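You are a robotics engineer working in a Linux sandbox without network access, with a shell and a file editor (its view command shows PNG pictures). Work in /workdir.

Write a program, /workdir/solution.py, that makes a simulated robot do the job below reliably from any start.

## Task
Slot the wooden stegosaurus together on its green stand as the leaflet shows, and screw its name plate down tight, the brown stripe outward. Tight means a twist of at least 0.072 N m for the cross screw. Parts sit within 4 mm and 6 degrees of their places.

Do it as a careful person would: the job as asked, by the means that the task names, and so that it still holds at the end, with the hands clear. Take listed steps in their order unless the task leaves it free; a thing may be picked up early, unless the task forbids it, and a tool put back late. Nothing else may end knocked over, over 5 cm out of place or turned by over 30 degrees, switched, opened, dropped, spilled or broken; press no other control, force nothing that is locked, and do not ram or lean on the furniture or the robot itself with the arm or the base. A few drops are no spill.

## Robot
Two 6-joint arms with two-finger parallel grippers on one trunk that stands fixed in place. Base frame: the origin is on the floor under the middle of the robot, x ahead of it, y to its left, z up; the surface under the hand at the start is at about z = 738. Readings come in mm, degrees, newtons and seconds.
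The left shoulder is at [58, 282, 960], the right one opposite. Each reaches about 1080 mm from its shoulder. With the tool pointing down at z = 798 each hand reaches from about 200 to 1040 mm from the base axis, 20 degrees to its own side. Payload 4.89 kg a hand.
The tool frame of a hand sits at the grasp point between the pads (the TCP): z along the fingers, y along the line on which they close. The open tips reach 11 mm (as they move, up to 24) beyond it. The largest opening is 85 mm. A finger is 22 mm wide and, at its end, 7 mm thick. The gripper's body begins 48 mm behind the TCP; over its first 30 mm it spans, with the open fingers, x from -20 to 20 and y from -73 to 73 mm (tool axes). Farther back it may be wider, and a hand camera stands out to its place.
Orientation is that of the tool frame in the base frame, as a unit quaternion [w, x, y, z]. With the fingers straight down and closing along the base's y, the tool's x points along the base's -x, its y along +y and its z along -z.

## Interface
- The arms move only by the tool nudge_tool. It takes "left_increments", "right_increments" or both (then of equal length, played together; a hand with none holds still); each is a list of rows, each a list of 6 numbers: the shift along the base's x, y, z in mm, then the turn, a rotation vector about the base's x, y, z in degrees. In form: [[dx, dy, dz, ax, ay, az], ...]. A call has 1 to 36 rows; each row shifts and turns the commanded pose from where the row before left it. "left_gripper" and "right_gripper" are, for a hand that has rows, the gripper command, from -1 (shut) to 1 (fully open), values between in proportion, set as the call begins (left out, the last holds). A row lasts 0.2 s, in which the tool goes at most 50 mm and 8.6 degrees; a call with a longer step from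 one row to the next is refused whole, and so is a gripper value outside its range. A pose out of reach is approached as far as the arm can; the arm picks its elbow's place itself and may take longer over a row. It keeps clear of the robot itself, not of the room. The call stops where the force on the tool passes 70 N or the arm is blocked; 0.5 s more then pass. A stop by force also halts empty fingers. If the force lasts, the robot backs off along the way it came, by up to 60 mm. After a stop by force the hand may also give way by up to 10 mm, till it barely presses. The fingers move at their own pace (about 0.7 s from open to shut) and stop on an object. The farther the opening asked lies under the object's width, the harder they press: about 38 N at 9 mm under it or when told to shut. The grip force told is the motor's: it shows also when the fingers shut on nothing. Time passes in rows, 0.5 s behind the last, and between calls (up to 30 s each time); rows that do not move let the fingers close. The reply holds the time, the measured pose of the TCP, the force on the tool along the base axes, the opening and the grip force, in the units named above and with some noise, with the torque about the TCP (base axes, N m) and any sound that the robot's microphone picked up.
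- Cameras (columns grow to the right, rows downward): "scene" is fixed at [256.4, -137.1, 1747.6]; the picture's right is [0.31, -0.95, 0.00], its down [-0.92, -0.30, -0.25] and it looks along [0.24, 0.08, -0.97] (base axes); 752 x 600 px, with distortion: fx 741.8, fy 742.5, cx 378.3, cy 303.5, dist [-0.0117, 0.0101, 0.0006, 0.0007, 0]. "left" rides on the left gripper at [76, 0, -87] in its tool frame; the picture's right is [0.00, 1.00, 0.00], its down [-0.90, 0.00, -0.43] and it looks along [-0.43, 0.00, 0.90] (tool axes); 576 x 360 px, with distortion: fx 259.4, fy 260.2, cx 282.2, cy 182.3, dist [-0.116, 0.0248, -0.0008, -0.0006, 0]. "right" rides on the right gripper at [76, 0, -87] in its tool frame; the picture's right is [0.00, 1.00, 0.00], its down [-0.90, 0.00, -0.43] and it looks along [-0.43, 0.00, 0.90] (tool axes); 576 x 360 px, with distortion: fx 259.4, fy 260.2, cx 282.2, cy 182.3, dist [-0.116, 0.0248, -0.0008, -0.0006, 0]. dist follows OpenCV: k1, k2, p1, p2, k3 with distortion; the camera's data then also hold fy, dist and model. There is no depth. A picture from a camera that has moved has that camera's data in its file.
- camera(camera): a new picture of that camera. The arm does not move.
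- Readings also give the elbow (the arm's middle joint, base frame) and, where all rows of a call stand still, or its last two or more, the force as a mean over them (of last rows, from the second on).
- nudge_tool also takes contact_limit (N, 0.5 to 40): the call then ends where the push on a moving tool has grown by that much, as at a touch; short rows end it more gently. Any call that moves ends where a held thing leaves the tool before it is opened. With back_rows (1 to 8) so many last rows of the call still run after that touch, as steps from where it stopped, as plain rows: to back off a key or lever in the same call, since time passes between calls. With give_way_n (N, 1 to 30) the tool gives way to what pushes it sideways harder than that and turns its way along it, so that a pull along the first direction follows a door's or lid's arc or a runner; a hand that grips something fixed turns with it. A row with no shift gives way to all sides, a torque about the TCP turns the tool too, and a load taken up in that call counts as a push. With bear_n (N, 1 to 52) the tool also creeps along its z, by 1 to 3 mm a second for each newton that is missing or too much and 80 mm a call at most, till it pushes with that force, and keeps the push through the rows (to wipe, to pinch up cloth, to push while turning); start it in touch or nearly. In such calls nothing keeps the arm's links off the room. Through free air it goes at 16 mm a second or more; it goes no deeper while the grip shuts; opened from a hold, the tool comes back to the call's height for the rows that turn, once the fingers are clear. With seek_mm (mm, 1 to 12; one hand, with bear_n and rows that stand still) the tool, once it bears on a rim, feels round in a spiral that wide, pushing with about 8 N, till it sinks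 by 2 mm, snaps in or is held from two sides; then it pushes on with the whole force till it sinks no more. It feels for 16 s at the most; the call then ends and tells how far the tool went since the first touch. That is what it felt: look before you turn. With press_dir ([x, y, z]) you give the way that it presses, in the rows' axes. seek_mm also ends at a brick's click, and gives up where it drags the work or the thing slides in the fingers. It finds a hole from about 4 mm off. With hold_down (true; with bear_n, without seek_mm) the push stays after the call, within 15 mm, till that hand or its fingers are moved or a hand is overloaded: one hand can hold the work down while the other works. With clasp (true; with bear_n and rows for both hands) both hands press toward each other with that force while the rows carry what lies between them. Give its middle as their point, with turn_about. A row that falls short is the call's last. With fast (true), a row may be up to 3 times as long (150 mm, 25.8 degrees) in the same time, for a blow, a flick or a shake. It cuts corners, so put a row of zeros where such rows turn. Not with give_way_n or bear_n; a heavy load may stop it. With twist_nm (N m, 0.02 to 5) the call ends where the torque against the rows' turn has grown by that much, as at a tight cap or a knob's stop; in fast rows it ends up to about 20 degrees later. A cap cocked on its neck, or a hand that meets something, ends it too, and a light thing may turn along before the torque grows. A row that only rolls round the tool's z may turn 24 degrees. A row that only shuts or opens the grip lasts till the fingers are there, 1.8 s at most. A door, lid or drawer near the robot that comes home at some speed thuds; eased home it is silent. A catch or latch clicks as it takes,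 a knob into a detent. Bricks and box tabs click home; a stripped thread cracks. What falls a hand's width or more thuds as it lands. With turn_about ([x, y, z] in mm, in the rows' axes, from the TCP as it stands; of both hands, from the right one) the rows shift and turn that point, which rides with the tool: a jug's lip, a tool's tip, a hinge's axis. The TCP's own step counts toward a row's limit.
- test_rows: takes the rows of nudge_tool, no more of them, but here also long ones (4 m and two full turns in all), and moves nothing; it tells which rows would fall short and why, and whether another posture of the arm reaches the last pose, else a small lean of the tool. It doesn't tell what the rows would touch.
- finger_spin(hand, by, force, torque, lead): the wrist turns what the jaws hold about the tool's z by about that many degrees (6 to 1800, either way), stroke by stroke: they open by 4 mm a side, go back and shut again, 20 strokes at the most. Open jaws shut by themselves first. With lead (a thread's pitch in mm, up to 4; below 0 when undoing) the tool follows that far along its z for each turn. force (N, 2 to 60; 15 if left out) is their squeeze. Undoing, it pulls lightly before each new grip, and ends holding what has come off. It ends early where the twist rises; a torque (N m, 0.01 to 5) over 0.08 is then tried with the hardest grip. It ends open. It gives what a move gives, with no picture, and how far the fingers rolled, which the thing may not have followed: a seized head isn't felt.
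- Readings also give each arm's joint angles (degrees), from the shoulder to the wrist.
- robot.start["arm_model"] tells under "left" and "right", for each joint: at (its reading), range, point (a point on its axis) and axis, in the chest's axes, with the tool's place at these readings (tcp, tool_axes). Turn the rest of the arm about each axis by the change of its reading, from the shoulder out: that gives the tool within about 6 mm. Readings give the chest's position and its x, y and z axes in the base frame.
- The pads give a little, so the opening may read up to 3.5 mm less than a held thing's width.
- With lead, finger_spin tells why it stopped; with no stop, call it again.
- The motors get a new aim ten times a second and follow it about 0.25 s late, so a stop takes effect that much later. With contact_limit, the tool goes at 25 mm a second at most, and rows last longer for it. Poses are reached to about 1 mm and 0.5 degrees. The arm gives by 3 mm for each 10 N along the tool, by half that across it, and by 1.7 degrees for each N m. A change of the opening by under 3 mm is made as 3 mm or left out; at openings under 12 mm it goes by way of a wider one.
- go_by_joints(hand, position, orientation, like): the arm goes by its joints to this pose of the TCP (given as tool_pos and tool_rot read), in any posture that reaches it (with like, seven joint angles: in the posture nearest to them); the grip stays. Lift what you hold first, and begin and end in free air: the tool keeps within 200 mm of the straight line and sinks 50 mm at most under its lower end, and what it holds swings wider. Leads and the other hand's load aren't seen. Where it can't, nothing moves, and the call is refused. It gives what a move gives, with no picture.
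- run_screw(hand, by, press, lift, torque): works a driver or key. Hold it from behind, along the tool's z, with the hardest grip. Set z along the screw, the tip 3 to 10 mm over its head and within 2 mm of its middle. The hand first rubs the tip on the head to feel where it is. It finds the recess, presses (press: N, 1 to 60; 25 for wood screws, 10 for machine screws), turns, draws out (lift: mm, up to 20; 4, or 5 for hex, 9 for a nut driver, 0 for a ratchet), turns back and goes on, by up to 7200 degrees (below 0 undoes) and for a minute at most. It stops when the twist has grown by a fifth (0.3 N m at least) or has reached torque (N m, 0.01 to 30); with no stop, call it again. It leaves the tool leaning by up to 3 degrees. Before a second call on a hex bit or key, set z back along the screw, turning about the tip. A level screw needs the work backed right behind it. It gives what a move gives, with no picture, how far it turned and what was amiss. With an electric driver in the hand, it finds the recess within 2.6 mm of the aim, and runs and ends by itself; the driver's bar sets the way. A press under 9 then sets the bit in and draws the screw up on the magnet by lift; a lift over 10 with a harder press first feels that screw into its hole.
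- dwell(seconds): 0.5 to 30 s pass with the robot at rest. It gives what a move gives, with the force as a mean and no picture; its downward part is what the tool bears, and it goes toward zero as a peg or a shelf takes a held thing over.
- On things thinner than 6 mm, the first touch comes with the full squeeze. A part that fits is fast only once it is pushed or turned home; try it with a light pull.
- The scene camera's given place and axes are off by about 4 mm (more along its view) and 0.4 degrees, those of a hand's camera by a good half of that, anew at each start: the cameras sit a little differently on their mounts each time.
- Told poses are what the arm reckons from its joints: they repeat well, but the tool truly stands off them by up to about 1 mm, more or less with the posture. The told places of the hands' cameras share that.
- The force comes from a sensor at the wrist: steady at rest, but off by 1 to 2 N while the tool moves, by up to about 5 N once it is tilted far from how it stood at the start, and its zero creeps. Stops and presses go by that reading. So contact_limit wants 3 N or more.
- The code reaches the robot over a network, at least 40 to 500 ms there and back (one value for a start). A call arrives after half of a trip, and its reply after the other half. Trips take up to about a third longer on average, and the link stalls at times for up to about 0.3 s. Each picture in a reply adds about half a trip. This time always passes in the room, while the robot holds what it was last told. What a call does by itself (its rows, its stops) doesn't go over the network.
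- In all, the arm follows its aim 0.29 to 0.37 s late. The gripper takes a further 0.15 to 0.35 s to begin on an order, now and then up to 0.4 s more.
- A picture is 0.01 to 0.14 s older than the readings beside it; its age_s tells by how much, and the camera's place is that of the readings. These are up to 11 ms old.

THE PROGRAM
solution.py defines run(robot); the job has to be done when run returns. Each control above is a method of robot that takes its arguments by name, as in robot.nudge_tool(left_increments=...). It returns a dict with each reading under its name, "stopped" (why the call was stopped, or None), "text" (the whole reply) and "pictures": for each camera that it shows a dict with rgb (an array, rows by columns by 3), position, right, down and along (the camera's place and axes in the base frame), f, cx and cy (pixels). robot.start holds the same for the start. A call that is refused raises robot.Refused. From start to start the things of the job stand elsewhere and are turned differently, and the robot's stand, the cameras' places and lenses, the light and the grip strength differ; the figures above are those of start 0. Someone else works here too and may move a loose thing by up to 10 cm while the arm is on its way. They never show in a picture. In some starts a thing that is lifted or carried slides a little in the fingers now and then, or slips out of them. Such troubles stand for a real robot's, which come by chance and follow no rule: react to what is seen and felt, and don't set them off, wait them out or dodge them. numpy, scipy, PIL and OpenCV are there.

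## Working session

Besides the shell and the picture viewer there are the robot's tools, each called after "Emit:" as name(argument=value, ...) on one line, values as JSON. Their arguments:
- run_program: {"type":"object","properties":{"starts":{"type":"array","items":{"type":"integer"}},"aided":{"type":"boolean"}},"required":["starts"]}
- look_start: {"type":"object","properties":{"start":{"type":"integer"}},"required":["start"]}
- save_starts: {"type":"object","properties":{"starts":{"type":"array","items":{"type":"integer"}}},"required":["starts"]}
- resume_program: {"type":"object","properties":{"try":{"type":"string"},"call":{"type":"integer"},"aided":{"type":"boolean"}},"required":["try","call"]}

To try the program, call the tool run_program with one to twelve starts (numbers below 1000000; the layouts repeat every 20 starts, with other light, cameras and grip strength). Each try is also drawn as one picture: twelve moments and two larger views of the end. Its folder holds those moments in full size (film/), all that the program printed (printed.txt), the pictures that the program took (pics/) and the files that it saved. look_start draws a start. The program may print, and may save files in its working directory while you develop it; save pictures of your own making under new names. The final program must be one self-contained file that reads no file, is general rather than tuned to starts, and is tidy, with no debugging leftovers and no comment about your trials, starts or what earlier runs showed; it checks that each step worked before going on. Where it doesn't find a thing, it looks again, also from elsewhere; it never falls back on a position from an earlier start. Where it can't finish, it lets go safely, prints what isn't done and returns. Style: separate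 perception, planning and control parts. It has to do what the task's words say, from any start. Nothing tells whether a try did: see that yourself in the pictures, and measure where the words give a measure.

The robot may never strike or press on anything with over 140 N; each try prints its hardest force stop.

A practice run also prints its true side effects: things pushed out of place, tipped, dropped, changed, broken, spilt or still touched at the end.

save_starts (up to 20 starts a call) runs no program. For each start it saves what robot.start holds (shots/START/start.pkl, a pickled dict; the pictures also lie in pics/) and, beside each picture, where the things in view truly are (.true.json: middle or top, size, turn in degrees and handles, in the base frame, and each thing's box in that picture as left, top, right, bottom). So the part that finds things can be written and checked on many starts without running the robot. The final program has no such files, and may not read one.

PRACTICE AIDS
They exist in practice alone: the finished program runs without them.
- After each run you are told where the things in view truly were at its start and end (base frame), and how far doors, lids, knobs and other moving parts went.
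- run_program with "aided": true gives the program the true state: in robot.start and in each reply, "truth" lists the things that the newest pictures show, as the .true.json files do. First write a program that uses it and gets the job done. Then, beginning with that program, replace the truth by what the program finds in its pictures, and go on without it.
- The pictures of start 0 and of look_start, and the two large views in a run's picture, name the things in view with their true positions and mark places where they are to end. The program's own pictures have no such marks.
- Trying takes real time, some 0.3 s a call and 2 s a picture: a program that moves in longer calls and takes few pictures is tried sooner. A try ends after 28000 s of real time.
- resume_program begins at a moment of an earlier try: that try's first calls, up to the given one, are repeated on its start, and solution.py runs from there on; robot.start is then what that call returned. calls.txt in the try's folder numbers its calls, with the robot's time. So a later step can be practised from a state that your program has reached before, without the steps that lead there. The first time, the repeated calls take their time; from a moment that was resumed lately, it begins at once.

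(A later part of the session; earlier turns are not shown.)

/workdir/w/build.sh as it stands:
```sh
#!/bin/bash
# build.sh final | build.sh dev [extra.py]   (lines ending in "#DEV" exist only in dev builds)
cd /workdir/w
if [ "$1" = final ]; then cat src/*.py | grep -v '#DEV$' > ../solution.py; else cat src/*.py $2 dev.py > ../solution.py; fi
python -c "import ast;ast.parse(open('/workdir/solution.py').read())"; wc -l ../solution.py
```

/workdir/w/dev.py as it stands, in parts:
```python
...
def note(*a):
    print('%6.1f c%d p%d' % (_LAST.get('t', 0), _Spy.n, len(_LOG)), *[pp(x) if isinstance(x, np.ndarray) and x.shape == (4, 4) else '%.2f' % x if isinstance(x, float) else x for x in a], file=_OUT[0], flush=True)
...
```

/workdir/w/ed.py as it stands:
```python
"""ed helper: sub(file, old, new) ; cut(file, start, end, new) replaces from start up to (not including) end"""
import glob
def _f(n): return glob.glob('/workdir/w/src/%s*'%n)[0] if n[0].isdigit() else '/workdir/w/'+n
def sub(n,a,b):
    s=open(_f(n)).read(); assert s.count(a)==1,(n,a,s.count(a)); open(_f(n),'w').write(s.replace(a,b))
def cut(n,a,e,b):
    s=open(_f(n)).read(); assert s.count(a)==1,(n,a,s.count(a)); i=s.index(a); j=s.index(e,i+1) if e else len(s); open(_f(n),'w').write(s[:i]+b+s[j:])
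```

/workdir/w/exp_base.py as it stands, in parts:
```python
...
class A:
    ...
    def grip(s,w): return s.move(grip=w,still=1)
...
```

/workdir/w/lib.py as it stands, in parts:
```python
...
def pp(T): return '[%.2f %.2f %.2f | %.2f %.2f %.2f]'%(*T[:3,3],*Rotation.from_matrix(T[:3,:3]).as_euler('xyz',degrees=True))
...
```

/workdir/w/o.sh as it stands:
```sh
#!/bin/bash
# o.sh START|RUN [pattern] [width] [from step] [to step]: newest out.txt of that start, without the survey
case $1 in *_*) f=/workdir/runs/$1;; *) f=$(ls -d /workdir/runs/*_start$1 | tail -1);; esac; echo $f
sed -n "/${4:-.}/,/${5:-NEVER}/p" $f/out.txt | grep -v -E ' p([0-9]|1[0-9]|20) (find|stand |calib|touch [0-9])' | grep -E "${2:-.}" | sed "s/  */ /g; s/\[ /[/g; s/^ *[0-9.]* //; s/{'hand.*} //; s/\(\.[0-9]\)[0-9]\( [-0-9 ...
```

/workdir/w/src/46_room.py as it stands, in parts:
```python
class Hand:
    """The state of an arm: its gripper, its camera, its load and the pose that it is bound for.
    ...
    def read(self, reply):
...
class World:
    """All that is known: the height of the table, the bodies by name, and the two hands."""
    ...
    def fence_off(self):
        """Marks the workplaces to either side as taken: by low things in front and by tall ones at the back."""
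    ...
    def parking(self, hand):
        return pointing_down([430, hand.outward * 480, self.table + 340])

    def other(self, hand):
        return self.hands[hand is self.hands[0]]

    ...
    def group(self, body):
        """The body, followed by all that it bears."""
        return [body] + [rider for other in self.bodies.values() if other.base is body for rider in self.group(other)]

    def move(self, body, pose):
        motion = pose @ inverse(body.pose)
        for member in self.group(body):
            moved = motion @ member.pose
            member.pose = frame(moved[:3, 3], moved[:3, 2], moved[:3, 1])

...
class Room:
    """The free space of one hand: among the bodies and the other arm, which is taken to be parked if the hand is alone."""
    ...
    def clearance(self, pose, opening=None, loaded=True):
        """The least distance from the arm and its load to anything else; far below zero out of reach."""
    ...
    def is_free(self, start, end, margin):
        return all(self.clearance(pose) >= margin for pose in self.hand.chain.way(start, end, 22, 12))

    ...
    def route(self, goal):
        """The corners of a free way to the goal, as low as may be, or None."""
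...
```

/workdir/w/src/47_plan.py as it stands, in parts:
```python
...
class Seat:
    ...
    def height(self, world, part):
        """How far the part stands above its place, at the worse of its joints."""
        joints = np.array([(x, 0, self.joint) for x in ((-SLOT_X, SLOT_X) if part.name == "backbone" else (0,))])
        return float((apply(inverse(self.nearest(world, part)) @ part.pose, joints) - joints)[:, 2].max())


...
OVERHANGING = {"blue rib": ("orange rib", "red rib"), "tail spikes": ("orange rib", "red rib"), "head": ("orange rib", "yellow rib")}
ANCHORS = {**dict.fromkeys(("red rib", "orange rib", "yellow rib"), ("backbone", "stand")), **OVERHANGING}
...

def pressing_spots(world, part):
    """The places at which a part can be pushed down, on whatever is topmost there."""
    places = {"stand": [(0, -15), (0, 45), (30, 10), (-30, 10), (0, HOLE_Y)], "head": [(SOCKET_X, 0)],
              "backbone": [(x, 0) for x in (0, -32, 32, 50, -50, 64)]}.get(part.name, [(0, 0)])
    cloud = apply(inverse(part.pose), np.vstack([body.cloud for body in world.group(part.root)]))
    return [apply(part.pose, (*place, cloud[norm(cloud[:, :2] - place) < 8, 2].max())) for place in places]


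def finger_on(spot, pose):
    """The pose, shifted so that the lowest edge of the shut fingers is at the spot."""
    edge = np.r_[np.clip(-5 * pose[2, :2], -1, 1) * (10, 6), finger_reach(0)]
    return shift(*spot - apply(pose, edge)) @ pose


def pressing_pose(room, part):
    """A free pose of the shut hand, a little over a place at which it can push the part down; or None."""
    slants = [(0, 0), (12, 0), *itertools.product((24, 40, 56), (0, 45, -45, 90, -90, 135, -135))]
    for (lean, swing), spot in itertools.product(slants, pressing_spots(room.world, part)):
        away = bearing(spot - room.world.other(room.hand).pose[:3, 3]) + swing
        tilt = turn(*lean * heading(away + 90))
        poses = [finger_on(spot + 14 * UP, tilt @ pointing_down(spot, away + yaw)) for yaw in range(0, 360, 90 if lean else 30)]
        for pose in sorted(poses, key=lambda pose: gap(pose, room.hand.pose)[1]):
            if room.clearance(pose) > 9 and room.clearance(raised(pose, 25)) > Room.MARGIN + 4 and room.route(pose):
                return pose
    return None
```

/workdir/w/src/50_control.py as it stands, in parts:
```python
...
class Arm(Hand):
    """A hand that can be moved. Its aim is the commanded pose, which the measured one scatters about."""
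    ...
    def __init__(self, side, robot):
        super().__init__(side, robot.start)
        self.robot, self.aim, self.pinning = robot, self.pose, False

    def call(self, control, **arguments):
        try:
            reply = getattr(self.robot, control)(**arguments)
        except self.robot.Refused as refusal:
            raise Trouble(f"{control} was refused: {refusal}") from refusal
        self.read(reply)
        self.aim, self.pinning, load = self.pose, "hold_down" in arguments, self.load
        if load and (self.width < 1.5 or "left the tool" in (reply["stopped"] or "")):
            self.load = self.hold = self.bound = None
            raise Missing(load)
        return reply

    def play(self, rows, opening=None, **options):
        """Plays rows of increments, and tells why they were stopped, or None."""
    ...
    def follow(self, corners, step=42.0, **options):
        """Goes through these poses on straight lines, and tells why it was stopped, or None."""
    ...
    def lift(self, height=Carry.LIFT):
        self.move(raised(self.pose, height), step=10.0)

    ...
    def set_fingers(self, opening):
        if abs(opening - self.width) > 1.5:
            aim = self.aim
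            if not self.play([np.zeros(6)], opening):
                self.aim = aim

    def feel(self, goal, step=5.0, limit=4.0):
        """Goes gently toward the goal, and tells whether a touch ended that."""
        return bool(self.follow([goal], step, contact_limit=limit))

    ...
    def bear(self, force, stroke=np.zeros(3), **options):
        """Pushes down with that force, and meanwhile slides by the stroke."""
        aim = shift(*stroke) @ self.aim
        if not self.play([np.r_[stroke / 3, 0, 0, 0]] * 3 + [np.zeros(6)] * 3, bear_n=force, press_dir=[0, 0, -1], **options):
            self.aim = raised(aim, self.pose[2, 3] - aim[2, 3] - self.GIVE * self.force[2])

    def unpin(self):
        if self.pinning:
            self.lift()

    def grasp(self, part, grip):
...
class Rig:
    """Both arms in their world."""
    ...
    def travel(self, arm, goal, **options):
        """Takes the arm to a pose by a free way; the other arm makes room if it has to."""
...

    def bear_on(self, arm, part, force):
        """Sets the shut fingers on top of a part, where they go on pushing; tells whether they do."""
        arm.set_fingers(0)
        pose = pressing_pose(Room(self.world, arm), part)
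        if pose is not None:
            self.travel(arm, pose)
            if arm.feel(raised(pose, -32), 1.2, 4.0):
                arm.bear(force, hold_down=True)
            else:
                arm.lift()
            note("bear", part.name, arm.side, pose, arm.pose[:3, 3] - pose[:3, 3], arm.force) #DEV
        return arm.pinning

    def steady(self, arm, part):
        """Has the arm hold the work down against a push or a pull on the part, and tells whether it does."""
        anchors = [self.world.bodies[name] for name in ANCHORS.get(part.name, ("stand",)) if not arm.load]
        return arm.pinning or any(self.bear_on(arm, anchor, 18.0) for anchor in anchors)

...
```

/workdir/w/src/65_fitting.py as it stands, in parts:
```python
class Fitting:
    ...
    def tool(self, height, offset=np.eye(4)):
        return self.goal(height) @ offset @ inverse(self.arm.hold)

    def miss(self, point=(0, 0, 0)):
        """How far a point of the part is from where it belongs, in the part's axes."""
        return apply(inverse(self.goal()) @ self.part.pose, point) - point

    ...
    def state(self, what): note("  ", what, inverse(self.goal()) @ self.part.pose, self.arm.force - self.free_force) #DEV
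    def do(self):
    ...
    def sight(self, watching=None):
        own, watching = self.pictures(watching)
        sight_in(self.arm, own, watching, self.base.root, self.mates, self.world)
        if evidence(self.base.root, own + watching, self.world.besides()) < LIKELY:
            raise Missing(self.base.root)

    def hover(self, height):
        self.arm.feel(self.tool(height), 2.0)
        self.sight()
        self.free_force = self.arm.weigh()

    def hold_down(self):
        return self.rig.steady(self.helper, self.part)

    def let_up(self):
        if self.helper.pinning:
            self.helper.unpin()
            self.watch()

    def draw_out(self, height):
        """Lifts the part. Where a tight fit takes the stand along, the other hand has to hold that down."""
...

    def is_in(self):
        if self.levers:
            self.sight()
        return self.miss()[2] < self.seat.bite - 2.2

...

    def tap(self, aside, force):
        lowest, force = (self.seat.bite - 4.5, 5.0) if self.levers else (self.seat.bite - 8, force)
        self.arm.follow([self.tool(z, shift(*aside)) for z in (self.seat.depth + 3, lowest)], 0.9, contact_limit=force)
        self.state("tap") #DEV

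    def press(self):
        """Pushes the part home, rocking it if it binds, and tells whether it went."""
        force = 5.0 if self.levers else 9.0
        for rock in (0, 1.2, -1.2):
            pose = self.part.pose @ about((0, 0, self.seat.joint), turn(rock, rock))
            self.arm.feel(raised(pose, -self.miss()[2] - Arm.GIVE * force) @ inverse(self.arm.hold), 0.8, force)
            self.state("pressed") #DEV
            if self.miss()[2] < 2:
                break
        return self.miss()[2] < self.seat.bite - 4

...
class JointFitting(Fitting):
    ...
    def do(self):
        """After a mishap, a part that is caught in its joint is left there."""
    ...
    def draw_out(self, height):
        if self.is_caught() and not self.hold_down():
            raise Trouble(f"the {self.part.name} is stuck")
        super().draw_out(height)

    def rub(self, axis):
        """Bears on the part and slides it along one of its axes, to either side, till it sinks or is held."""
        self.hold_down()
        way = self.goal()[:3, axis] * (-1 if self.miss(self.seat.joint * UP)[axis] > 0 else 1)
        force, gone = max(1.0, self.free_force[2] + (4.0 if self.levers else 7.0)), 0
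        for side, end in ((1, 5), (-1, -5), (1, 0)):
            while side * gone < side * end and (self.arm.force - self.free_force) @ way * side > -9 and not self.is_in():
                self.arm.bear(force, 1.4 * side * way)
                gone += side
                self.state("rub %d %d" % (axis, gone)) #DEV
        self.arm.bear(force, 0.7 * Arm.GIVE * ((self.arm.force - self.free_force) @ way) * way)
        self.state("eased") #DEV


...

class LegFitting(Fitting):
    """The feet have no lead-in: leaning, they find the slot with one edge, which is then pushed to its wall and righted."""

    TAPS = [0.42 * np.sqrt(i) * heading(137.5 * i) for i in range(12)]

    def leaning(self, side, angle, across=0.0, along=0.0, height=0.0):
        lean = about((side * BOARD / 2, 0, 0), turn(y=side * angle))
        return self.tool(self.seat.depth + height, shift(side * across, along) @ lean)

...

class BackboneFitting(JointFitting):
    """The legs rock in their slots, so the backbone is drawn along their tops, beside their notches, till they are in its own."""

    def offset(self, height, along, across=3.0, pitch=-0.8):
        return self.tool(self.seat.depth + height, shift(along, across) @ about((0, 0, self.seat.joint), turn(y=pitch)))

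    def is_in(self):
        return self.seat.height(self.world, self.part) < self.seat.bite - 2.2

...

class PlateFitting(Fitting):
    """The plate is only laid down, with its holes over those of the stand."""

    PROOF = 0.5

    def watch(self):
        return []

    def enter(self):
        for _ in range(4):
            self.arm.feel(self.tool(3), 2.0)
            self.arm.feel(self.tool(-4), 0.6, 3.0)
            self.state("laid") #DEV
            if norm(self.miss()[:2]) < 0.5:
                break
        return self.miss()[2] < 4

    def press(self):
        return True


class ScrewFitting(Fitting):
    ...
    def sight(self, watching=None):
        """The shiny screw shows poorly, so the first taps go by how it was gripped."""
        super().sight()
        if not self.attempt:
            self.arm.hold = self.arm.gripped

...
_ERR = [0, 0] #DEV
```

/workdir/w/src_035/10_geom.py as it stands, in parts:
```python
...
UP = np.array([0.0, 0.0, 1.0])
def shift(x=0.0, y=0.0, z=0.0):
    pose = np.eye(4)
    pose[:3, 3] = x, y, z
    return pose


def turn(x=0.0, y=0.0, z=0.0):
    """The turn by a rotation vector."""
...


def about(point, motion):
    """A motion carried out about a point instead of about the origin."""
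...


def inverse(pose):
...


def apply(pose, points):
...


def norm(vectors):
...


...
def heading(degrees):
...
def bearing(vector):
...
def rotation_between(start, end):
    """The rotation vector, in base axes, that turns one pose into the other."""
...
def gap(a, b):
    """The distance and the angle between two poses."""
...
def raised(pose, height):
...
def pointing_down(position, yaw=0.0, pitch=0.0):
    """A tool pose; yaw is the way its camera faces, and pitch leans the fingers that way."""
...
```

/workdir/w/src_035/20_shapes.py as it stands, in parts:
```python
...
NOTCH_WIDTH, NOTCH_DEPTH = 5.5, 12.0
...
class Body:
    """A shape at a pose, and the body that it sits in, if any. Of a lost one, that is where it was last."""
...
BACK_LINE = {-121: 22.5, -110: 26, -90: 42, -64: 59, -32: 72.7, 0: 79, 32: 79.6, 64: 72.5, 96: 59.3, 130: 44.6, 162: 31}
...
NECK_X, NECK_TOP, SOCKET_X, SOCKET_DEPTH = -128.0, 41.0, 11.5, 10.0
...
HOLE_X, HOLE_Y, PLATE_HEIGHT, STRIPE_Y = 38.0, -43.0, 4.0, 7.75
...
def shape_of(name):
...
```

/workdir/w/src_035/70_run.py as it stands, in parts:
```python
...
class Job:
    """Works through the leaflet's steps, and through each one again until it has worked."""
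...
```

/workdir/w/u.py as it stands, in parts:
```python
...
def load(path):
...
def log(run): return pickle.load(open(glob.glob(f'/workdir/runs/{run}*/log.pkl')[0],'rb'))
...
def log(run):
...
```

```bash
cd /workdir/w; ./o.sh 036_start50 "" 150 "c230 " | grep -v " > \| plan \| grasp " | head -60
```

```text
/workdir/runs/036_start50
c230 p48 rub 0 1 [-1.3 1.9 11.0 | -0.2 0.0 0.4] [-0.5 1.7 7.1]
c231 p48 rub 0 2 [-1.5 1.8 11.1 | -0.0 -0.0 0.4] [-0.7 2.7 7. ]
c232 p48 rub 0 3 [-1.9 2.0 11.2 | -0.0 -0.3 0.4] [0.2 4.7 6.5]
c233 p48 rub 0 4 [-3.1 1.8 11.3 | -0.0 -0.4 0.4] [0. 4.4 6.6]
c234 p48 rub 0 5 [-3.8 1.4 11.3 | -0.0 -0.6 0.4] [-0.7 6. 6.8]
c235 p48 rub 0 4 [-3.9 1.4 11.3 | -0.0 -0.3 0.4] [-0.7 3.3 6.4]
c236 p48 rub 0 3 [-3.7 0.9 11.3 | -0.2 0.0 0.4] [-0.6 1.2 7.6]
c237 p48 rub 0 2 [-3.1 1.3 11.1 | -0.3 0.0 0.4] [0.9 1.2 7.6]
c238 p48 rub 0 1 [-2.5 1.4 11.1 | -0.2 0.2 0.3] [0.6 -0.4 6.7]
c239 p48 rub 0 0 [-1.3 1.3 11.0 | -0.2 0.2 0.3] [1.2 -1. 6.9]
c240 p48 rub 0 -1 [-0.1 1.6 11.0 | -0.2 0.2 0.3] [0.8 -1.4 7. ]
c241 p48 rub 0 -2 [1.0 2.1 11.1 | -0.2 0.3 0.3] [0.7 -1.9 6.8]
c242 p48 rub 0 -3 [1.7 2.1 11.0 | -0.2 0.4 0.3] [0.9 -3. 6.8]
c243 p48 rub 0 -4 [3.3 2.5 11.1 | -0.2 0.4 0.3] [0.8 -2.5 6.9]
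c244 p48 rub 0 -5 [4.3 2.3 11.3 | -0.2 0.4 0.3] [0.2 -2.9 6.6]
c245 p48 rub 0 -4 [4.1 2.5 11.2 | -0.2 0.3 0.3] [0.5 -1.9 6.6]
c246 p48 rub 0 -3 [3.8 2.0 11.0 | -0.2 0.1 0.3] [-0.1 -1. 6.6]
c247 p48 rub 0 -2 [2.5 2.2 10.9 | -0.1 0.1 0.4] [-0.4 0.4 7.2]
c248 p48 rub 0 -1 [1.3 1.8 10.9 | -0.1 0.1 0.4] [-0.1 -0.6 6.9]
c249 p48 rub 0 0 [0.2 1.7 11.0 | -0.1 0.1 0.4] [-0.3 0.4 6.9]
c250 p48 eased [0.2 1.7 11.0 | -0.1 0.1 0.4] [-0.3 0.2 6.9]
c258 p51 sighted [-0.1 -0.2 1.4 | -0.3 -0.0 0.0] [0.7 0.5 0.5 0.4 0.2 0.2] [1.7 1.2 13.8 | 0.7 -0.6 0.1]
c260 p51 tap [-0.8 3.7 10.8 | -0.0 -0.0 -0.1] [-0.3 -0.1 2.3]
c264 p51 bear stand right [731.9 -77.7 791.0 | -124.0 0.0 16.4] [-0.1 0.2 -13.9] [-5.6 0.4 17.9]
c265 p51 rub 0 1 [-0.5 3.3 10.5 | -0.2 0.1 -0.1] [0. -0.9 6.1]
c266 p51 rub 0 2 [0.3 3.7 10.5 | -0.2 0.2 -0.1] [0.6 -1.4 6.9]
c267 p51 rub 0 3 [2.1 3.7 10.6 | -0.2 0.2 -0.1] [0.6 -1.1 7.1]
c268 p51 rub 0 4 [2.5 3.4 10.7 | -0.2 0.4 -0.0] [1. -1.8 6.5]
c269 p51 rub 0 5 [4.3 3.3 10.7 | -0.5 0.4 -0.1] [1.4 -2.1 6.4]
c270 p51 rub 0 4 [3.3 3.1 10.6 | -0.4 0.2 -0.0] [1.1 0.1 7. ]
c271 p51 rub 0 3 [2.9 3.3 10.5 | -0.2 0.1 -0.0] [1.4 0.4 7.1]
c272 p51 rub 0 2 [2.0 3.3 10.7 | -0.2 0.0 -0.1] [1.3 1. 7.7]
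c273 p51 rub 0 1 [0.4 3.0 10.6 | -0.2 0.0 -0.1] [1.3 1. 6.3]
c274 p51 rub 0 0 [-0.3 3.0 10.5 | -0.2 -0.0 -0.1] [0.7 0.8 6.7]
c275 p51 rub 0 -1 [-1.5 3.0 10.7 | -0.1 -0.1 -0.0] [1. 2.2 6.2]
c276 p51 rub 0 -2 [-3.5 2.9 10.4 | -0.3 -0.0 -0.0] [1.2 2. 6.8]
c277 p51 rub 0 -3 [-4.5 2.7 8.7 | -0.1 -0.1 -0.0] [-0.6 4.1 5.6]
c278 p51 eased [-3.4 2.8 7.1 | -0.1 0.1 -0.0] [-0.1 2.6 6.2]
c279 p51 pressed [-3.0 1.8 6.0 | -0.4 0.4 -0.1] [-0.2 4. 3.9]
c280 p51 pressed [-3.4 3.3 5.5 | 0.3 0.8 -0.4] [1.2 4.2 3.5]
c281 p51 pressed [-3.4 3.1 5.9 | -0.1 0.6 -0.2] [-0.1 4.1 3.4]
c289 p54 seated yellow rib 0.42 [0.0 4.2 12.3 | 3.6 0.3 0.6] backbone 0.28 [-1.0 -0.5 3.1 | -0.4 -0.2 -0.9]
c289 p54 TRUTH ellow rib [664 -27 872] y87 t1 rel[31. 24. 117.]; backbone [664 -47 835] y85 t3 rel[11. 23. 80.]
c294 p54 bear yellow rib right [668.8 -27.4 950.6 | 180.0 0.0 55.3] [-0.0 2.5 -14.4] [-0.5 4.5 13.9]
c301 p57 inspected backbone 0.26 [-1.1 -0.5 0.2 | -0.7 0.1 -0.5]
c301 p57 inspected yellow rib 0.44 [1.7 4.2 14.9 | 1.4 1.9 -1.2]
c301 p57 TROUBLE the yellow rib isn't home
c302 p57 STEP fit yellow rib
c305 p58 hover yellow rib 0.77 [663.7 -25.5 822.3 | 0.6 2.2 85.6] [-0.7 0.2 -0.0 | -0.0 0.2 -0.1]
c305 p58 TRUTH ellow rib [664 -24 868] y85 t3 rel[34. 24. 113.]
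c310 p58 TROUBLE the work can't be held while the yellow rib is pulled out
c312 p58 STEP fit yellow rib
c315 p59 hover yellow rib 0.76 [663.9 -24.6 822.2 | 0.6 2.3 85.6] [0.0 -0.1 0.0 | -0.0 -0.0 0.0]
c315 p59 TRUTH ellow rib [664 -23 868] y85 t3 rel[35. 24. 113.]
c319 p59 TROUBLE the work can't be held while the yellow rib is pulled out
c321 p59 STEP fit yellow rib
c324 p60 hover yellow rib 0.77 [664.0 -24.2 822.3 | 0.6 2.2 85.7] [0.3 -0.1 0.0 | -0.0 -0.1 0.1]
c324 p60 TRUTH ellow rib [664 -23 868] y85 t3 rel[35. 24. 113.]
c328 p60 TROUBLE the work can't be held while the yellow rib is pulled out
```

```bash
cd /workdir/w; cat src/45_chain.py | sed -n 5,70p; cat >> lib.py <<'E'
def world_at(r,i,L=None):
    import pickle
    L=L or log(r);l=L[i];st=pickle.load(open('/workdir/runs/%s/start.pkl'%r,'rb'))
    w=World([Hand(s,st) for s in ('left','right')]);w.table=l['table']
    for n,T in l['bodies'].items(): w.bodies[n]=Body(n,shape_of(n),T)
    for n,b in l['bases'].items(): w.bodies[n].base=w.bodies.get(b)
    w.fence_off()
    for a in w.hands:
        a.correction=l['corr'][a.side]
        if a.side in l['loads']: a.load,a.hold=w.bodies[l['loads'][a.side][0]],l['loads'][a.side][1];a.gripped=a.hold
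        a.read(l['st'])
    return w
E
cat > t35.py <<'E'
from lib import *
import collections,time
r='036_start50';L=log(r)
for i,n in ((8,'stand'),(29,'backbone'),(29,'stand'),(47,'backbone')):
    w=world_at(r,i,L);arm=[h for h in w.hands if h.load][0];h=w.other(arm);h.opening=0.
    if i>8: arm.pose=raised(arm.pose,-17);arm.load.pose=arm.pose@arm.hold
    arm.bound=raised(arm.pose,-12)
    room=Room(w,h);part=w.bodies[n]
    print(arm.load.name,arm.side,pp(arm.pose),'helper',pp(h.pose))
    slants = [(0, 0), (12, 0), *itertools.product((24, 40, 56,68), (0, 45, -45, 90, -90, 135, -135,180))]
    res=[]
    for (lean, swing), spot in itertools.product(slants, pressing_spots(room.world, part)):
        away = bearing(spot - arm.pose[:3, 3]) + swing
        tilt = turn(*lean * heading(away + 90))
        for yaw in range(0, 360, 90 if lean else 30):
            pose=finger_on(spot + 14 * UP, tilt @ pointing_down(spot, away + yaw))
            res.append((round(room.clearance(pose)),round(room.clearance(raised(pose,25))),lean,round(away),yaw,apply(inverse(part.pose),spot).round(),pose))
    res.sort(key=lambda e:-min(e[0],e[1]-9))
    for e in res[:5]: print('   ',e[:-1],bool(room.route(e[-1])))
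    print('   unreachable',np.mean([e[0]==-1000 for e in res]))
E
python t35.py
```

```text
# ======================================================================================
class Chain:
    """The joints of one arm, kept in the posture that it starts in."""

    def __init__(self, model, chest):
        self.used = [i for i, axis in enumerate(model["axis"]) if norm(axis) > 0.5]
        self.rest = np.array(model["at"], float)[self.used]
        self.limits = np.array(model["range"], float)[self.used] + [5, -5]
        self.limits[2, 1], self.limits[4] = 152, (25, 150)
        self.points = apply(chest, np.array(model["point"])[self.used])
        self.axes = unit(np.array(model["axis"])[self.used]) @ chest[:3, :3].T
        self.rest_tool = chest @ frame(model["tcp"], model["tool_axes"][2], model["tool_axes"][1])

    def forward(self, joints):
        """The tool's pose, and a point on and the direction of each joint's axis."""
        motion, points, axes = np.eye(4), [], []
        for point, axis, angle in zip(self.points, self.axes, joints - self.rest):
            points.append(apply(motion, point))
            axes.append(motion[:3, :3] @ axis)
            step = turn(*axis * angle)
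            step[:3, 3] = point - step[:3, :3] @ point
            motion = motion @ step
        return motion @ self.rest_tool, np.array(points), np.array(axes)

    def solve(self, pose, strict=True):
        """Joint angles for a tool pose, or None where the arm can't take it."""
        joints = self.rest.copy()
        for _ in range(40):
            tool, points, axes = self.forward(joints)
            miss = np.r_[(pose[:3, 3] - tool[:3, 3]) / 300, np.cross(tool[:3, 2], pose[:3, 2])]
            if norm(miss) < 1e-4:
                break
            swing = axes[:5] - np.outer(axes[:5] @ tool[:3, 2], tool[:3, 2])
            slope = np.c_[np.cross(axes[:5], tool[:3, 3] - points[:5]) / 300, swing].T
            step = np.linalg.solve(slope.T @ slope + 1e-4 * np.eye(5), slope.T @ miss)
            joints[:5] += np.degrees(step) * min(1.0, 0.5 / np.abs(step).max())
        roll = np.arctan2(np.cross(tool[:3, 0], pose[:3, 0]) @ axes[5], tool[:3, 0] @ pose[:3, 0])
        joints[5] = (joints[5] + np.degrees(roll) + 180) % 360 - 180
        within = np.all(joints >= self.limits[:, 0]) and np.all(joints <= self.limits[:, 1])
        return joints if not strict or (within and norm(miss) < 1e-3) else None

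    def way(self, start, end, step, swing):
        """Poses on the straight line from start to end, rolling the way round that the wrist can."""
        distance, angle = gap(start, end)
        first, last = self.solve(start, False), self.solve(end, False)
        if angle < 25 and abs(first[5] - last[5]) < 120:
            count = int(max(1, np.ceil(distance / step), np.ceil(angle / swing)))
            return [blend(start, end, (i + 1) / count) for i in range(count)]
        errors = [inverse(self.forward(joints)[0]) @ pose for joints, pose in ((first, start), (last, end))]
        count = int(max(np.ceil(distance / step), np.ceil(angle / swing), 1))
        while True:
            poses = []
            for share in np.linspace(0, 1, count + 1):
                pose = self.forward(first + share * (last - first))[0] @ blend(*errors, share)
                pose[:3, 3] = start[:3, 3] + share * (end[:3, 3] - start[:3, 3])
                poses.append(pose)
            widest = max(gap(a, b)[1] for a, b in zip(poses, poses[1:]))
            if widest <= swing:
                return poses[1:]
            count = int(np.ceil(count * widest / swing))

backbone right [667.80 -47.40 880.30 | 179.77 -0.57 -92.11] helper [522.70 19.10 923.00 | -149.82 13.88 -118.78]
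    (7, 15, 56, -152, 180, array([ 0., 45.,  0.])) False
    (12, 9, 56, -152, 90, array([ 0., 45.,  0.])) False
    (12, 9, 56, -152, 270, array([ 0., 45.,  0.])) False
    (13, 6, 56, -197, 180, array([ 0., 45.,  0.])) False
    (-5, 9, 68, 67, 90, array([  0., -15.,   0.])) False
   unreachable 0.32222222222222224
orange rib right [669.50 -56.70 915.00 | -179.42 -0.10 177.25] helper [665.20 51.10 884.30 | 157.93 -25.21 -41.07]
    (13, 14, 68, 135, 90, array([64., -0., 74.])) False
    (13, 14, 68, 135, 270, array([64., -0., 74.])) False
    (13, 12, 68, 45, 90, array([64., -0., 74.])) True
    (13, 12, 68, 45, 270, array([64., -0., 74.])) False
    (13, 10, 68, 135, 0, array([64., -0., 74.])) True
   unreachable 0.3090277777777778
orange rib right [669.50 -56.70 915.00 | -179.42 -0.10 177.25] helper [665.20 51.10 884.30 | 157.93 -25.21 -41.07]
    (12, 20, 56, 43, 90, array([ -0., -43.,   4.])) False
    (12, 20, 56, 43, 270, array([ -0., -43.,   4.])) False
    (13, 18, 40, 43, 90, array([ -0., -43.,   4.])) False
    (13, 18, 40, 43, 270, array([ -0., -43.,   4.])) False
    (13, 18, 56, 43, 0, array([ -0., -43.,   4.])) False
   unreachable 0.3111111111111111
yellow rib left [666.50 -27.90 909.60 | 179.54 -0.12 177.82] helper [715.50 -122.60 859.90 | 141.22 -19.88 171.76]
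    (8, 19, 56, -91, 90, array([-50.,  -0.,  68.])) True
    (6, 15, 68, -46, 0, array([-50.,  -0.,  68.])) True
    (6, 15, 68, -46, 180, array([-50.,  -0.,  68.])) True
    (7, 15, 68, -136, 0, array([-50.,  -0.,  68.])) False
    (5, 19, 56, -91, 0, array([-50.,  -0.,  68.])) True
   unreachable 0.22800925925925927
```

```bash
cd /workdir/w; cat > x3.py <<'E'
def run(robot):
    rig = Rig(robot); a = rig.arms[1]
    home = pointing_down([650, -150, 1000], 40); a.move(home)
    for name, rows, opt in (('move1', [[0,0,-1,0,0,0]], {}), ('move.2', [[0,0,-.2,0,0,0]], {}), ('move6x1', [[0,0,-1,0,0,0]]*6, {}), ('move30x.2', [[0,0,-.2,0,0,0]]*30, {}),
                 ('bear1', [[0]*6], dict(bear_n=3, press_dir=[0,0,-1])), ('bear2', [[0]*6]*2, dict(bear_n=3, press_dir=[0,0,-1])),
                 ('bear2_7', [[0]*6]*2, dict(bear_n=7, press_dir=[0,0,-1])), ('bear4', [[0]*6]*4, dict(bear_n=1.5, press_dir=[0,0,-1]))):
        D = []; E = []; T = []
        for i in range(8):
            a.move(raised(home, 1)); a.move(home); p = a.pose; t = _LAST['t']; E.append(p[:3, 3] - home[:3, 3])
            a.play(rows, **opt); D.append(np.r_[a.pose[:3, 3] - p[:3, 3], rotation_between(p, a.pose)]); T.append(_LAST['t'] - t)
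        note(name, 'mean', np.mean(D, 0), 'sd', np.std(D, 0), 'home sd', np.std(E, 0), np.mean(T))
E
./build.sh dev x3.py
```

```text
2868 ../solution.py
```

Emit:
run_program(starts=[50,44])

```text
start 50: the program ran to its end; ended at 232 s after 193 calls; force stops 0; side effects: none; picture: runs/037_start50/film.png
truly, at the start (base frame, mm): dinosaur stand middle [696.0, -62.0, 747.0], turned 90.0 degrees; short leg frame middle [655.0, -352.0, 785.0], turned -30.0 degrees; tall leg frame middle [775.0, 162.0, 793.0], turned 2.0 degrees; red rib middle [683.0, 158.0, 782.0], turned 2.0 degrees; orange rib middle [615.0, -329.0, 792.0], turned -30.0 degrees; yellow rib middle [729.0, 160.0, 787.0], turned 2.0 degrees; blue rib middle [637.0, 156.0, 775.0], turned 2.0 degrees; tail spike piece middle [575.0, -307.0, 767.0], turned -30.0 degrees; dinosaur backbone middle [833.0, -30.0, 791.0], turned -84.0 degrees; dinosaur head middle [664.0, 247.0, 750.0], turned 77.0 degrees; name plate middle [580.0, -7.0, 761.0], turned -99.0 degrees; cross screw middle [595.0, 89.0, 742.0], turned 165.0 degrees; cross screw middle [771.0, -280.0, 742.0], turned 152.0 degrees; red round brick middle [745.0, 374.0, 750.0], turned 91.0 degrees; white two-by-three brick middle [661.0, 410.0, 750.0], turned -89.0 degrees; purple two-by-two brick middle [740.0, 436.0, 750.0], turned -86.0 degrees
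truly, at the end (base frame, mm): dinosaur stand middle [696.0, -62.0, 747.0], turned 90.0 degrees; short leg frame middle [655.0, -352.0, 785.0], turned -30.0 degrees; tall leg frame middle [775.0, 162.0, 793.0], turned 2.0 degrees; red rib middle [683.0, 158.0, 782.0], turned 2.0 degrees; orange rib middle [615.0, -329.0, 792.0], turned -30.0 degrees; yellow rib middle [729.0, 160.0, 787.0], turned 2.0 degrees; blue rib middle [637.0, 156.0, 775.0], turned 2.0 degrees; tail spike piece middle [575.0, -307.0, 767.0], turned -30.0 degrees; dinosaur backbone middle [833.0, -30.0, 791.0], turned -84.0 degrees; dinosaur head middle [664.0, 247.0, 750.0], turned 77.0 degrees; name plate middle [580.0, -7.0, 761.0], turned -99.0 degrees; cross screw middle [595.0, 89.0, 742.0], turned 165.0 degrees; cross screw middle [771.0, -280.0, 742.0], turned 152.0 degrees; stubby screwdriver middle [546.0, -208.0, 791.0], turned 77.0 degrees; red round brick middle [745.0, 374.0, 750.0], turned 91.0 degrees; fittings stand middle [564.0, -102.0, 757.0], turned -99.0 degrees

start 44: the program ran to its end; ended at 246 s after 193 calls; force stops 0; side effects: none; picture: runs/037_start44/film.png
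truly, at the start (base frame, mm): dinosaur stand middle [611.0, -16.0, 740.0], turned -103.0 degrees; short leg frame middle [506.0, -257.0, 778.0], turned -13.0 degrees; tall leg frame middle [607.0, 153.0, 786.0], turned -25.0 degrees; red rib middle [523.0, 192.0, 775.0], turned -25.0 degrees; orange rib middle [462.0, -246.0, 785.0], turned -13.0 degrees; yellow rib middle [565.0, 172.0, 780.0], turned -25.0 degrees; blue rib middle [482.0, 211.0, 768.0], turned -25.0 degrees; tail spike piece middle [417.0, -236.0, 760.0], turned -13.0 degrees; dinosaur backbone middle [738.0, -56.0, 784.0], turned -101.0 degrees; dinosaur head middle [570.0, 299.0, 743.0], turned 131.0 degrees; name plate middle [492.0, 60.0, 754.0], turned -109.0 degrees; cross screw middle [617.0, 304.0, 735.0], turned -177.0 degrees; cross screw middle [687.0, -309.0, 735.0], turned 76.0 degrees; stubby screwdriver middle [424.0, -132.0, 784.0], turned 67.0 degrees; backbone rest middle [740.0, -42.0, 762.0], turned -101.0 degrees; slotted stand middle [462.0, -246.0, 739.0], turned -103.0 degrees
truly, at the end (base frame, mm): dinosaur stand middle [611.0, -16.0, 740.0], turned -103.0 degrees; short leg frame middle [506.0, -257.0, 778.0], turned -13.0 degrees; tall leg frame middle [607.0, 153.0, 786.0], turned -25.0 degrees; red rib middle [523.0, 192.0, 775.0], turned -25.0 degrees; orange rib middle [462.0, -246.0, 785.0], turned -13.0 degrees; yellow rib middle [565.0, 172.0, 780.0], turned -25.0 degrees; blue rib middle [482.0, 211.0, 768.0], turned -25.0 degrees; tail spike piece middle [417.0, -236.0, 760.0], turned -13.0 degrees; dinosaur backbone middle [738.0, -56.0, 784.0], turned -101.0 degrees; dinosaur head middle [570.0, 299.0, 743.0], turned 131.0 degrees; name plate middle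 [492.0, 60.0, 754.0], turned -109.0 degrees; cross screw middle [617.0, 304.0, 735.0], turned -177.0 degrees; cross screw middle [687.0, -309.0, 735.0], turned 76.0 degrees; backbone rest middle [740.0, -42.0, 762.0], turned -101.0 degrees; stubby screwdriver middle [424.0, -132.0, 784.0], turned 67.0 degrees; slotted stand middle [462.0, -246.0, 739.0], turned -103.0 degrees
```

```bash
cd /workdir/w; for s in 50 44; do cut -c1-220 $(ls -d ../runs/*_start$s | tail -1)/out.txt | uniq -f3 | head -20; done
```

```text
  23.2 c25 p0 move1 mean [-0.01 -0.09 -0.92  0.    0.    0.  ] sd [0.17 0.28 0.16 0.   0.   0.  ] home sd [0.19 0.37 0.33] 0.91
  44.1 c49 p0 move.2 mean [-0.04  0.01 -0.   -0.01 -0.    0.  ] sd [0.07 0.03 0.05 0.04 0.01 0.  ] home sd [0.22 0.32 0.42] 0.87
  73.0 c73 p0 move6x1 mean [ 0.01  0.1  -5.94 -0.    0.01 -0.01] sd [0.12 0.12 0.55 0.01 0.04 0.04] home sd [0.34 0.55 0.31] 1.83
 140.5 c97 p0 move30x.2 mean [-0.04 -0.02 -6.04  0.02  0.02  0.01] sd [0.21 0.31 0.18 0.05 0.09 0.04] home sd [0.23 0.44 0.42] 6.66
 161.3 c121 p0 bear1 mean [ 0.09 -0.04 -1.26  0.03 -0.   -0.02] sd [0.2  0.12 0.39 0.06 0.03 0.05] home sd [0.44 0.43 0.28] 0.85
 184.1 c145 p0 bear2 mean [-0.15  0.13 -2.5   0.   -0.    0.02] sd [0.31 0.12 0.55 0.05 0.02 0.05] home sd [0.4  0.42 0.36] 1.06
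 206.6 c169 p0 bear2_7 mean [ 0.1   0.04 -5.92  0.01  0.   -0.02] sd [0.21 0.1  0.57 0.04 0.01 0.05] home sd [0.15 0.36 0.23] 1.10
 232.3 c193 p0 bear4 mean [ 0.01  0.05 -2.25  0.    0.    0.  ] sd [0.12 0.19 0.6  0.   0.   0.  ] home sd [0.32 0.43 0.43] 1.45
 232.3 c193 p0 cpu 0.63
  24.7 c25 p0 move1 mean [-0.04  0.12 -1.04  0.    0.    0.  ] sd [0.17 0.13 0.25 0.   0.   0.  ] home sd [0.3  0.17 0.35] 0.94
  47.3 c49 p0 move.2 mean [-0.04  0.   -0.01 -0.    0.01 -0.  ] sd [0.05 0.   0.03 0.01 0.04 0.  ] home sd [0.47 0.34 0.09] 0.90
  78.0 c73 p0 move6x1 mean [ 0.03 -0.   -6.01 -0.    0.01  0.  ] sd [0.19 0.31 0.23 0.03 0.08 0.  ] home sd [0.37 0.24 0.21] 1.94
 146.9 c97 p0 move30x.2 mean [ 0.14  0.01 -6.04  0.   -0.01  0.  ] sd [0.35 0.2  0.36 0.01 0.04 0.  ] home sd [0.48 0.37 0.3 ] 6.71
 169.5 c121 p0 bear1 mean [ 0.   -0.05 -1.45  0.    0.    0.  ] sd [0.26 0.18 0.49 0.   0.   0.  ] home sd [0.35 0.6  0.26] 0.94
 193.7 c145 p0 bear2 mean [-0.01 -0.01 -2.6   0.    0.    0.  ] sd [0.09 0.17 0.45 0.   0.   0.  ] home sd [0.42 0.17 0.3 ] 1.14
 217.8 c169 p0 bear2_7 mean [-0.09 -0.09 -6.    0.01  0.    0.06] sd [0.24 0.3  0.46 0.04 0.01 0.17] home sd [0.2  0.44 0.36] 1.13
 245.4 c193 p0 bear4 mean [ 0.13 -0.01 -2.73  0.    0.    0.  ] sd [0.33 0.31 0.46 0.   0.   0.  ] home sd [0.39 0.5  0.35] 1.50
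 245.4 c193 p0 cpu 0.57
```

```bash
cd /workdir/w; cat > t36.py <<'E'
import re,glob,numpy as np
np.set_printoptions(precision=2,suppress=True,linewidth=170)
R=[]
for f in glob.glob('/workdir/runs/03[2567]_start*/calls.log'):
    last={}
    for l in open(f):
        m=re.match(r"c\d+ (\w+) (\w+) (\{.*\}) (\[.*?\]) (\[.*?\]) (\[.*?\]) (\S+) (.*)",l)
        name,h,k,p,F=m[1],m[2],eval(m[3]),np.array(eval(m[4])),np.array(eval(m[5]))
        ok=name=='nudge_tool' and m[8].startswith('None') and np.linalg.norm(F)<2 and 'bear_n' not in k
        d=None
        if ok and h in last and last[h][1]:
            inc=np.array(k[h+'_increments']);d=p-last[h][0]-inc[:3]
            if np.abs(inc[:6]).max()==0: last[h]=(p,ok,last[h][2]);continue
            if last[h][2] is not None: R.append((np.linalg.norm(inc[:3]),np.linalg.norm(inc[3:6]),*d,*last[h][2],*inc[:3]))
        if name=='dwell' and h in last: continue
        last[h]=(p,ok,d)
R=np.array(R)
for lo,hi in ((0,.5),(.5,1.5),(1.5,4),(4,10),(10,30),(30,100),(100,2000)):
  for rot in (0,1):
    S=R[(R[:,0]>=lo)&(R[:,0]<hi)&((R[:,1]>.5)==rot)]
    if len(S)<10: continue
    d,e,i=S[:,2:4].ravel(),S[:,5:7].ravel(),S[:,8:10].ravel();sm=np.abs(i)<1
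    print(lo,hi,rot,len(S),'sd',S[:,2:5].std(0),'corr %.2f'%np.corrcoef(d,e)[0,1],'slope on small lateral %.2f'%np.polyfit(i[sm],d[sm],1)[0] if sm.sum()>5 else '')
E
python t36.py
```

```text
0 0.5 0 19 sd [0.15 0.14 0.17] corr -0.00 slope on small lateral -0.78
0.5 1.5 0 99 sd [0.22 0.32 0.45] corr -0.22 slope on small lateral 0.40
0.5 1.5 1 10 sd [0.54 0.42 0.48] corr -0.55 slope on small lateral -0.29
1.5 4 0 24 sd [0.23 0.43 0.41] corr -0.24 slope on small lateral 0.17
1.5 4 1 18 sd [0.47 0.44 0.43] corr -0.25 slope on small lateral 0.30
4 10 0 100 sd [0.34 0.38 0.35] corr -0.28 slope on small lateral 0.60
4 10 1 20 sd [0.32 0.4  0.41] corr -0.30 slope on small lateral 0.18
10 30 0 352 sd [0.37 0.36 0.66] corr -0.37 slope on small lateral -0.32
10 30 1 141 sd [0.43 0.47 0.4 ] corr -0.36 slope on small lateral -0.05
30 100 0 49 sd [0.6  0.41 6.12] corr 0.45 slope on small lateral -0.07
30 100 1 186 sd [0.59 0.63 0.53] corr -0.07 slope on small lateral -1.07
100 2000 0 32 sd [0.55 0.51 8.01] corr -0.38 
100 2000 1 485 sd [0.57 0.57 0.51] corr -0.24 
```

```bash
cd /workdir/w; python - <<'E'
from ed import *
cut('47','def pressing_spots','def finger_on','''def pressing_spots(world, part):
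    """The places at which a part can be pushed down, on whatever is topmost there; the better ones first."""
    places = {"stand": [(0, -15), (0, 45), (0, HOLE_Y), *itertools.product((-62, 62), (-40,)), *itertools.product((-86, 86), (-15, 46))],
              "backbone": [(x, 0) for x in (0, -32, 32, 50, -50, 62, -62)], "head": [(SOCKET_X, 0)]}.get(part.name, [(0, 0)])
    cloud = apply(inverse(part.pose), np.vstack([body.cloud for body in world.group(part.root)]))
    return [apply(part.pose, (*place, cloud[norm(cloud[:, :2] - place) < 8, 2].max())) for place in places]


''')
cut('47','def pressing_pose',None,'''def pressing_ways(room, part):
    """Straight ways of the shut hand, each from free air to just over a place at which it can push the part down."""
    slants = [(0, 0), (12, 0), *itertools.product((24, 40, 54, 66), (0, 40, -40, 80, -80, 130, -130))]
    for spot, (lean, swing) in itertools.product(pressing_spots(room.world, part), slants):
        away = bearing(spot - room.world.other(room.hand).pose[:3, 3]) + swing
        tilt = turn(*lean * heading(away + 90))
        poses = [finger_on(spot + 10 * UP, tilt @ pointing_down(spot, away + yaw)) for yaw in range(0, 360, 90 if lean else 30)]
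        for pose in sorted(poses, key=lambda pose: gap(pose, room.hand.pose)[1]):
            if room.clearance(pose) > 6:
                for entry in (raised(pose, 25), raised(pose @ shift(z=-60), 10), raised(pose @ shift(z=-130), 10)):
                    if room.clearance(entry) > Room.MARGIN + 4 and room.is_free(entry, pose, 6):
                        yield entry, pose
''')
cut('50','    def bear_on(self','    def steady','''    def bear_on(self, arm, part, force):
        """Sets the shut fingers on top of a part, where they go on pushing; tells whether they do."""
        arm.set_fingers(0)
        room = Room(self.world, arm)
        for entry, pose in itertools.islice(pressing_ways(room, part), 40):
            if room.route(entry):
                self.travel(arm, entry)
                if not arm.feel(pose) and arm.feel(raised(pose, -24), 1.2, 4.0):
                    arm.bear(force, hold_down=True)
                    arm.retreat = [raised(arm.pose, 10), entry]
                else:
                    arm.move(raised(arm.pose, 10), entry, step=10.0)
                note("bear", part.name, arm.side, inverse(part.pose) @ pose @ shift(z=24), arm.pose[:3, 3] - pose[:3, 3], arm.force) #DEV
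                break
        return arm.pinning

''')
sub('50','''        self.robot, self.aim, self.pinning = robot, self.pose, False
''','''        self.robot, self.aim, self.retreat = robot, self.pose, []

    @property
    def pinning(self):
        """Whether the hand holds something down; it then knows its retreat."""
        return bool(self.retreat)
''')
sub('50','self.aim, self.pinning, load = self.pose, "hold_down" in arguments, self.load','self.aim, self.retreat, load = self.pose, [], self.load')
sub('50','''        if self.pinning:
            self.lift()
''','''        if self.pinning:
            self.move(*self.retreat, step=10.0)
''')
cut('65','    def tap(self','    def press(self):\n        """Pushes','''    def line_up(self, height, aside=(0, 0)):
        """Lowers the part to that height, over again till it gets there in line: going on down, the arm then stays so."""
        goal = raised(self.goal(self.seat.bite) @ shift(*aside), height - self.seat.bite)
        for _ in range(5):
            self.arm.aim, tool = self.arm.pose, goal @ inverse(self.arm.hold)
            touched = self.arm.follow([raised(tool, 2.5), tool], 1.3, contact_limit=5.0)
            if touched or norm((apply(self.part.pose, self.seat.joint * UP) - apply(goal, self.seat.joint * UP))[:2]) < 0.35:
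                break
        self.state("lined %d" % _) #DEV

    def tap(self, aside, force):
        lowest, force = (self.seat.bite - 4.5, 5.0) if self.levers else (self.seat.bite - 8, force)
        self.line_up(self.seat.depth + 3, aside)
        self.arm.feel(raised(self.arm.aim, lowest - self.miss()[2]), 0.9, force)
        self.state("tap") #DEV

''')
sub('65','''            self.arm.feel(self.tool(3), 2.0)
            self.arm.feel(self.tool(-4), 0.6, 3.0)
            self.state("laid") #DEV
            if norm(self.miss()[:2]) < 0.5:
                break
''','''        self.line_up(3)
        self.arm.feel(raised(self.arm.aim, -7), 0.6, 3.0)
        self.state("laid") #DEV
''')
sub('65','''        for _ in range(4):
        self.line_up(3)''','''        self.line_up(3)''')
cut('65','    def rub(self, axis)','class LegFitting','''

class NotchFitting(JointFitting):
    """Crossed notches. Where only one of them takes the other board, the part sticks half way and can slide along that."""

    def is_in(self):
        return super().is_in() and self.seat.height(self.world, self.part) < self.seat.bite - 2.2

    def work_in(self):
        """Gets a part that sticks half way into its joint, and tells whether it went."""
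        if not self.is_in():
            self.sight()
            across = self.miss((self.seat.joint - NOTCH_DEPTH) * UP)[1]
            sidles = [functools.partial(self.sidle, step * np.sign(across)) for step in (0, -1.5, 1.5, -3, 3)]
            first = 2 * (abs(across) > 0.8)
            for remedy in sidles[:first] + [self.rub] + sidles[max(1, first):]:
                remedy()
                if self.is_in():
                    break
        return self.is_in()

    def sidle(self, across):
        """Walks the part to that place across the back by rocking it, which overcomes the joint's grip, and pushes on it."""
        pivot, room = (self.seat.joint - NOTCH_DEPTH / 2) * UP, Room(self.world, self.arm)
        stroke = (across - self.miss(pivot)[1]) * self.goal()[:3, 1]

        def rocked(share, angle):
            return shift(*share * stroke + UP) @ self.part.pose @ about(pivot, turn(x=angle)) @ inverse(self.arm.hold)

        ends = [next((side * angle for angle in (6, 4, 2) if room.clearance(rocked(0, side * angle), loaded=False) > 2), 0) for side in (1, -1)]
        shares = np.linspace(0, 1, 4 + int(6 * norm(stroke)))
        self.arm.follow([rocked(share, ends[i % 2]) for i, share in enumerate(shares)] + [rocked(1, 0)], 4.0)
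        self.state("sidled %s %s" % (across, ends)) #DEV
        self.arm.feel(raised(self.arm.aim, -8), 0.8, 5.0 if self.levers else 9.0)
        self.sight()
        self.state("pushed") #DEV

    def rub(self):
        """Bears on the part and slides it along the back, to either side, till it sinks or is held."""
        pinned = self.helper.pinning
        self.hold_down()
        way = self.goal()[:3, 0] * (-1 if self.miss(self.seat.joint * UP)[0] > 0 else 1)
        force, gone = max(1.0, self.free_force[2] + (4.0 if self.levers else 7.0)), 0
        for side, end in ((1, 6), (-1, -6), (1, 0)):
            while side * gone < side * end and (self.arm.force - self.free_force) @ way * side > -9 and not self.is_in():
                self.arm.bear(force, 1.4 * side * way)
                gone += side
                self.state("rub %d" % gone) #DEV
        self.arm.bear(force, 0.7 * Arm.GIVE * ((self.arm.force - self.free_force) @ way) * way)
        self.state("eased") #DEV
        if not pinned:
            self.let_up()
        self.sight()


class RibFitting(NotchFitting):
    """The notches in the back are flared on their uphill side."""

    def enter(self):
        before, behind = np.interp(self.place[0, 3] + np.array([-0.6, 0.6]), list(BACK_LINE), list(BACK_LINE.values()))
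        self.tap((self.place[0, 0] * (behind - before) + _ERR[0], _ERR[1]), 8.0)
        return self.work_in()


''')
sub('65','        super().draw_out(height)\n\n\n\nclass Notch','        super().draw_out(height)\n\n\nclass Notch')
sub('65','class BackboneFitting(JointFitting)','class BackboneFitting(NotchFitting)')
sub('65','''    def is_in(self):
        return self.seat.height(self.world, self.part) < self.seat.bite - 2.2

''','')
cut('65','''        self.sight()
        self.arm.follow([self.offset(-11.5''','class PlateFitting','''        self.sight()
        self.arm.follow([self.offset(-11.5, 0, -0.8 + _ERR[1], 0), self.offset(-19, 0, -0.4 + _ERR[1], 0)], 0.7, contact_limit=10.0)
        self.sight()
        self.state("bridge") #DEV
        return self.work_in()


''')
E
cat t19.py
```

```text
from lib import *
import sys,time
def world_of(s):
    st=pickle.load(open('../shots/%d/start.pkl'%s,'rb'));T=[]
    for f in glob.glob('../shots/%d/pics/*.true.json'%s):
        j=json.load(open(f));T+=[t for t in (j if isinstance(j,list) else j['things']) if 'centre' in t]
    B=true_bodies([dict(truth=T)]);w=World([Hand(h,st) for h in('left','right')])
    if 'stand' not in B: return None,T
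    w.table=B['stand'].pose[2,3]-16
    for n,b in B.items():
        if n.startswith('screw '): b.pose=lying_screw([*b.pose[:2,3],w.table+3.3],bearing(b.pose[:3,0]))
        w.bodies[n]=b
    for b in w.besides(): w.enter(b)
    w.fence_off();return w,T
if __name__=='__main__':
  for s in eval(sys.argv[1]):
    w,T=world_of(s);t=time.time()
    if not w: print(s,'no stand');continue
    o='%d stand %s'%(s,np.int32(w.bodies['stand'].middle[:2]))
    for n in ['name plate','screw 1','screw 2','t1','t2',*Job.WOODWORK][:int(sys.argv[2]) if len(sys.argv)>2 else 99]:
        seat=SEATS.get(n) or Tightening.seat_on(Body('screw '+n[1],None,None));p=w.bodies.get(n if n in SEATS else 'screwdriver')
        if not p: o+=' ?'+n[:2]+n[-1]
        else:
            pl=Carry(w,p,seat.goals(w),seat.rise).plan()
            if pl: o+=' '+''.join(x.hand.side[0] for x in pl)+('%d'%round(pl[-1].grip.cost) if pl[-1].grip.cost>1.5 else '')
            else: o+=' [%s %s %s]'%(n,np.int32(p.middle[:2]),'stop' if stopover(w,p,seat.goals(w),seat.rise) else 'tow' if n=='backbone' and towing(w,p.root) else 'NO')
        if n in SEATS:
            p=w.bodies.setdefault(n,Body(n,shape_of(n),None));p.pose=seat.goals(w)[0];p.base=w.bodies[seat.base]
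            if n in OVERHANGING and p and pl:
                a=pl[-1].hand;b=w.other(a);a.pose=pl[-1].pose@pl[-1].grip.tool;a.bound=raised(a.pose,18);a.opening=5.;b.opening=0.;b.pose=w.parking(b)
                o+='+' if any(pressing_pose(Room(w,b),w.bodies[k]) is not None for k in OVERHANGING[n]) else '-';a.bound=None
    print(o,'%.0fs'%(time.time()-t),flush=True)
```

```bash
cd /workdir/w; python - <<'E'
from ed import *
cut('t19.py','            if n in OVERHANGING and','    print(o,','''            if n in Job.WOODWORK and p and pl:
                a=pl[-1].hand;b=w.other(a);a.bound=pl[-1].pose@pl[-1].grip.tool;a.pose=raised(a.bound,seat.depth+5 if n in OVERHANGING else 12);a.opening=5.;b.opening=0.;b.pose=w.parking(b)
                room=Room(w,b);o+='('+n[:2]+':'
                for k in ANCHORS.get(n,('stand',)):
                    q=next((q for e,q in itertools.islice(pressing_ways(room,w.bodies[k]),40) if room.route(e)),None)
                    if q is None: o+='-'
                    else: o+='%s%d'%(k[0],(inverse(w.bodies['stand'].pose)@q@shift(z=24))[0,3]);break
                o+=')';a.bound=None
''')
E
./build.sh dev x2.py; export OMP_NUM_THREADS=1 OPENBLAS_NUM_THREADS=1; (python t19.py "range(0,20)" > o1.txt 2>&1 &) 
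```

```text
2920 ../solution.py
```

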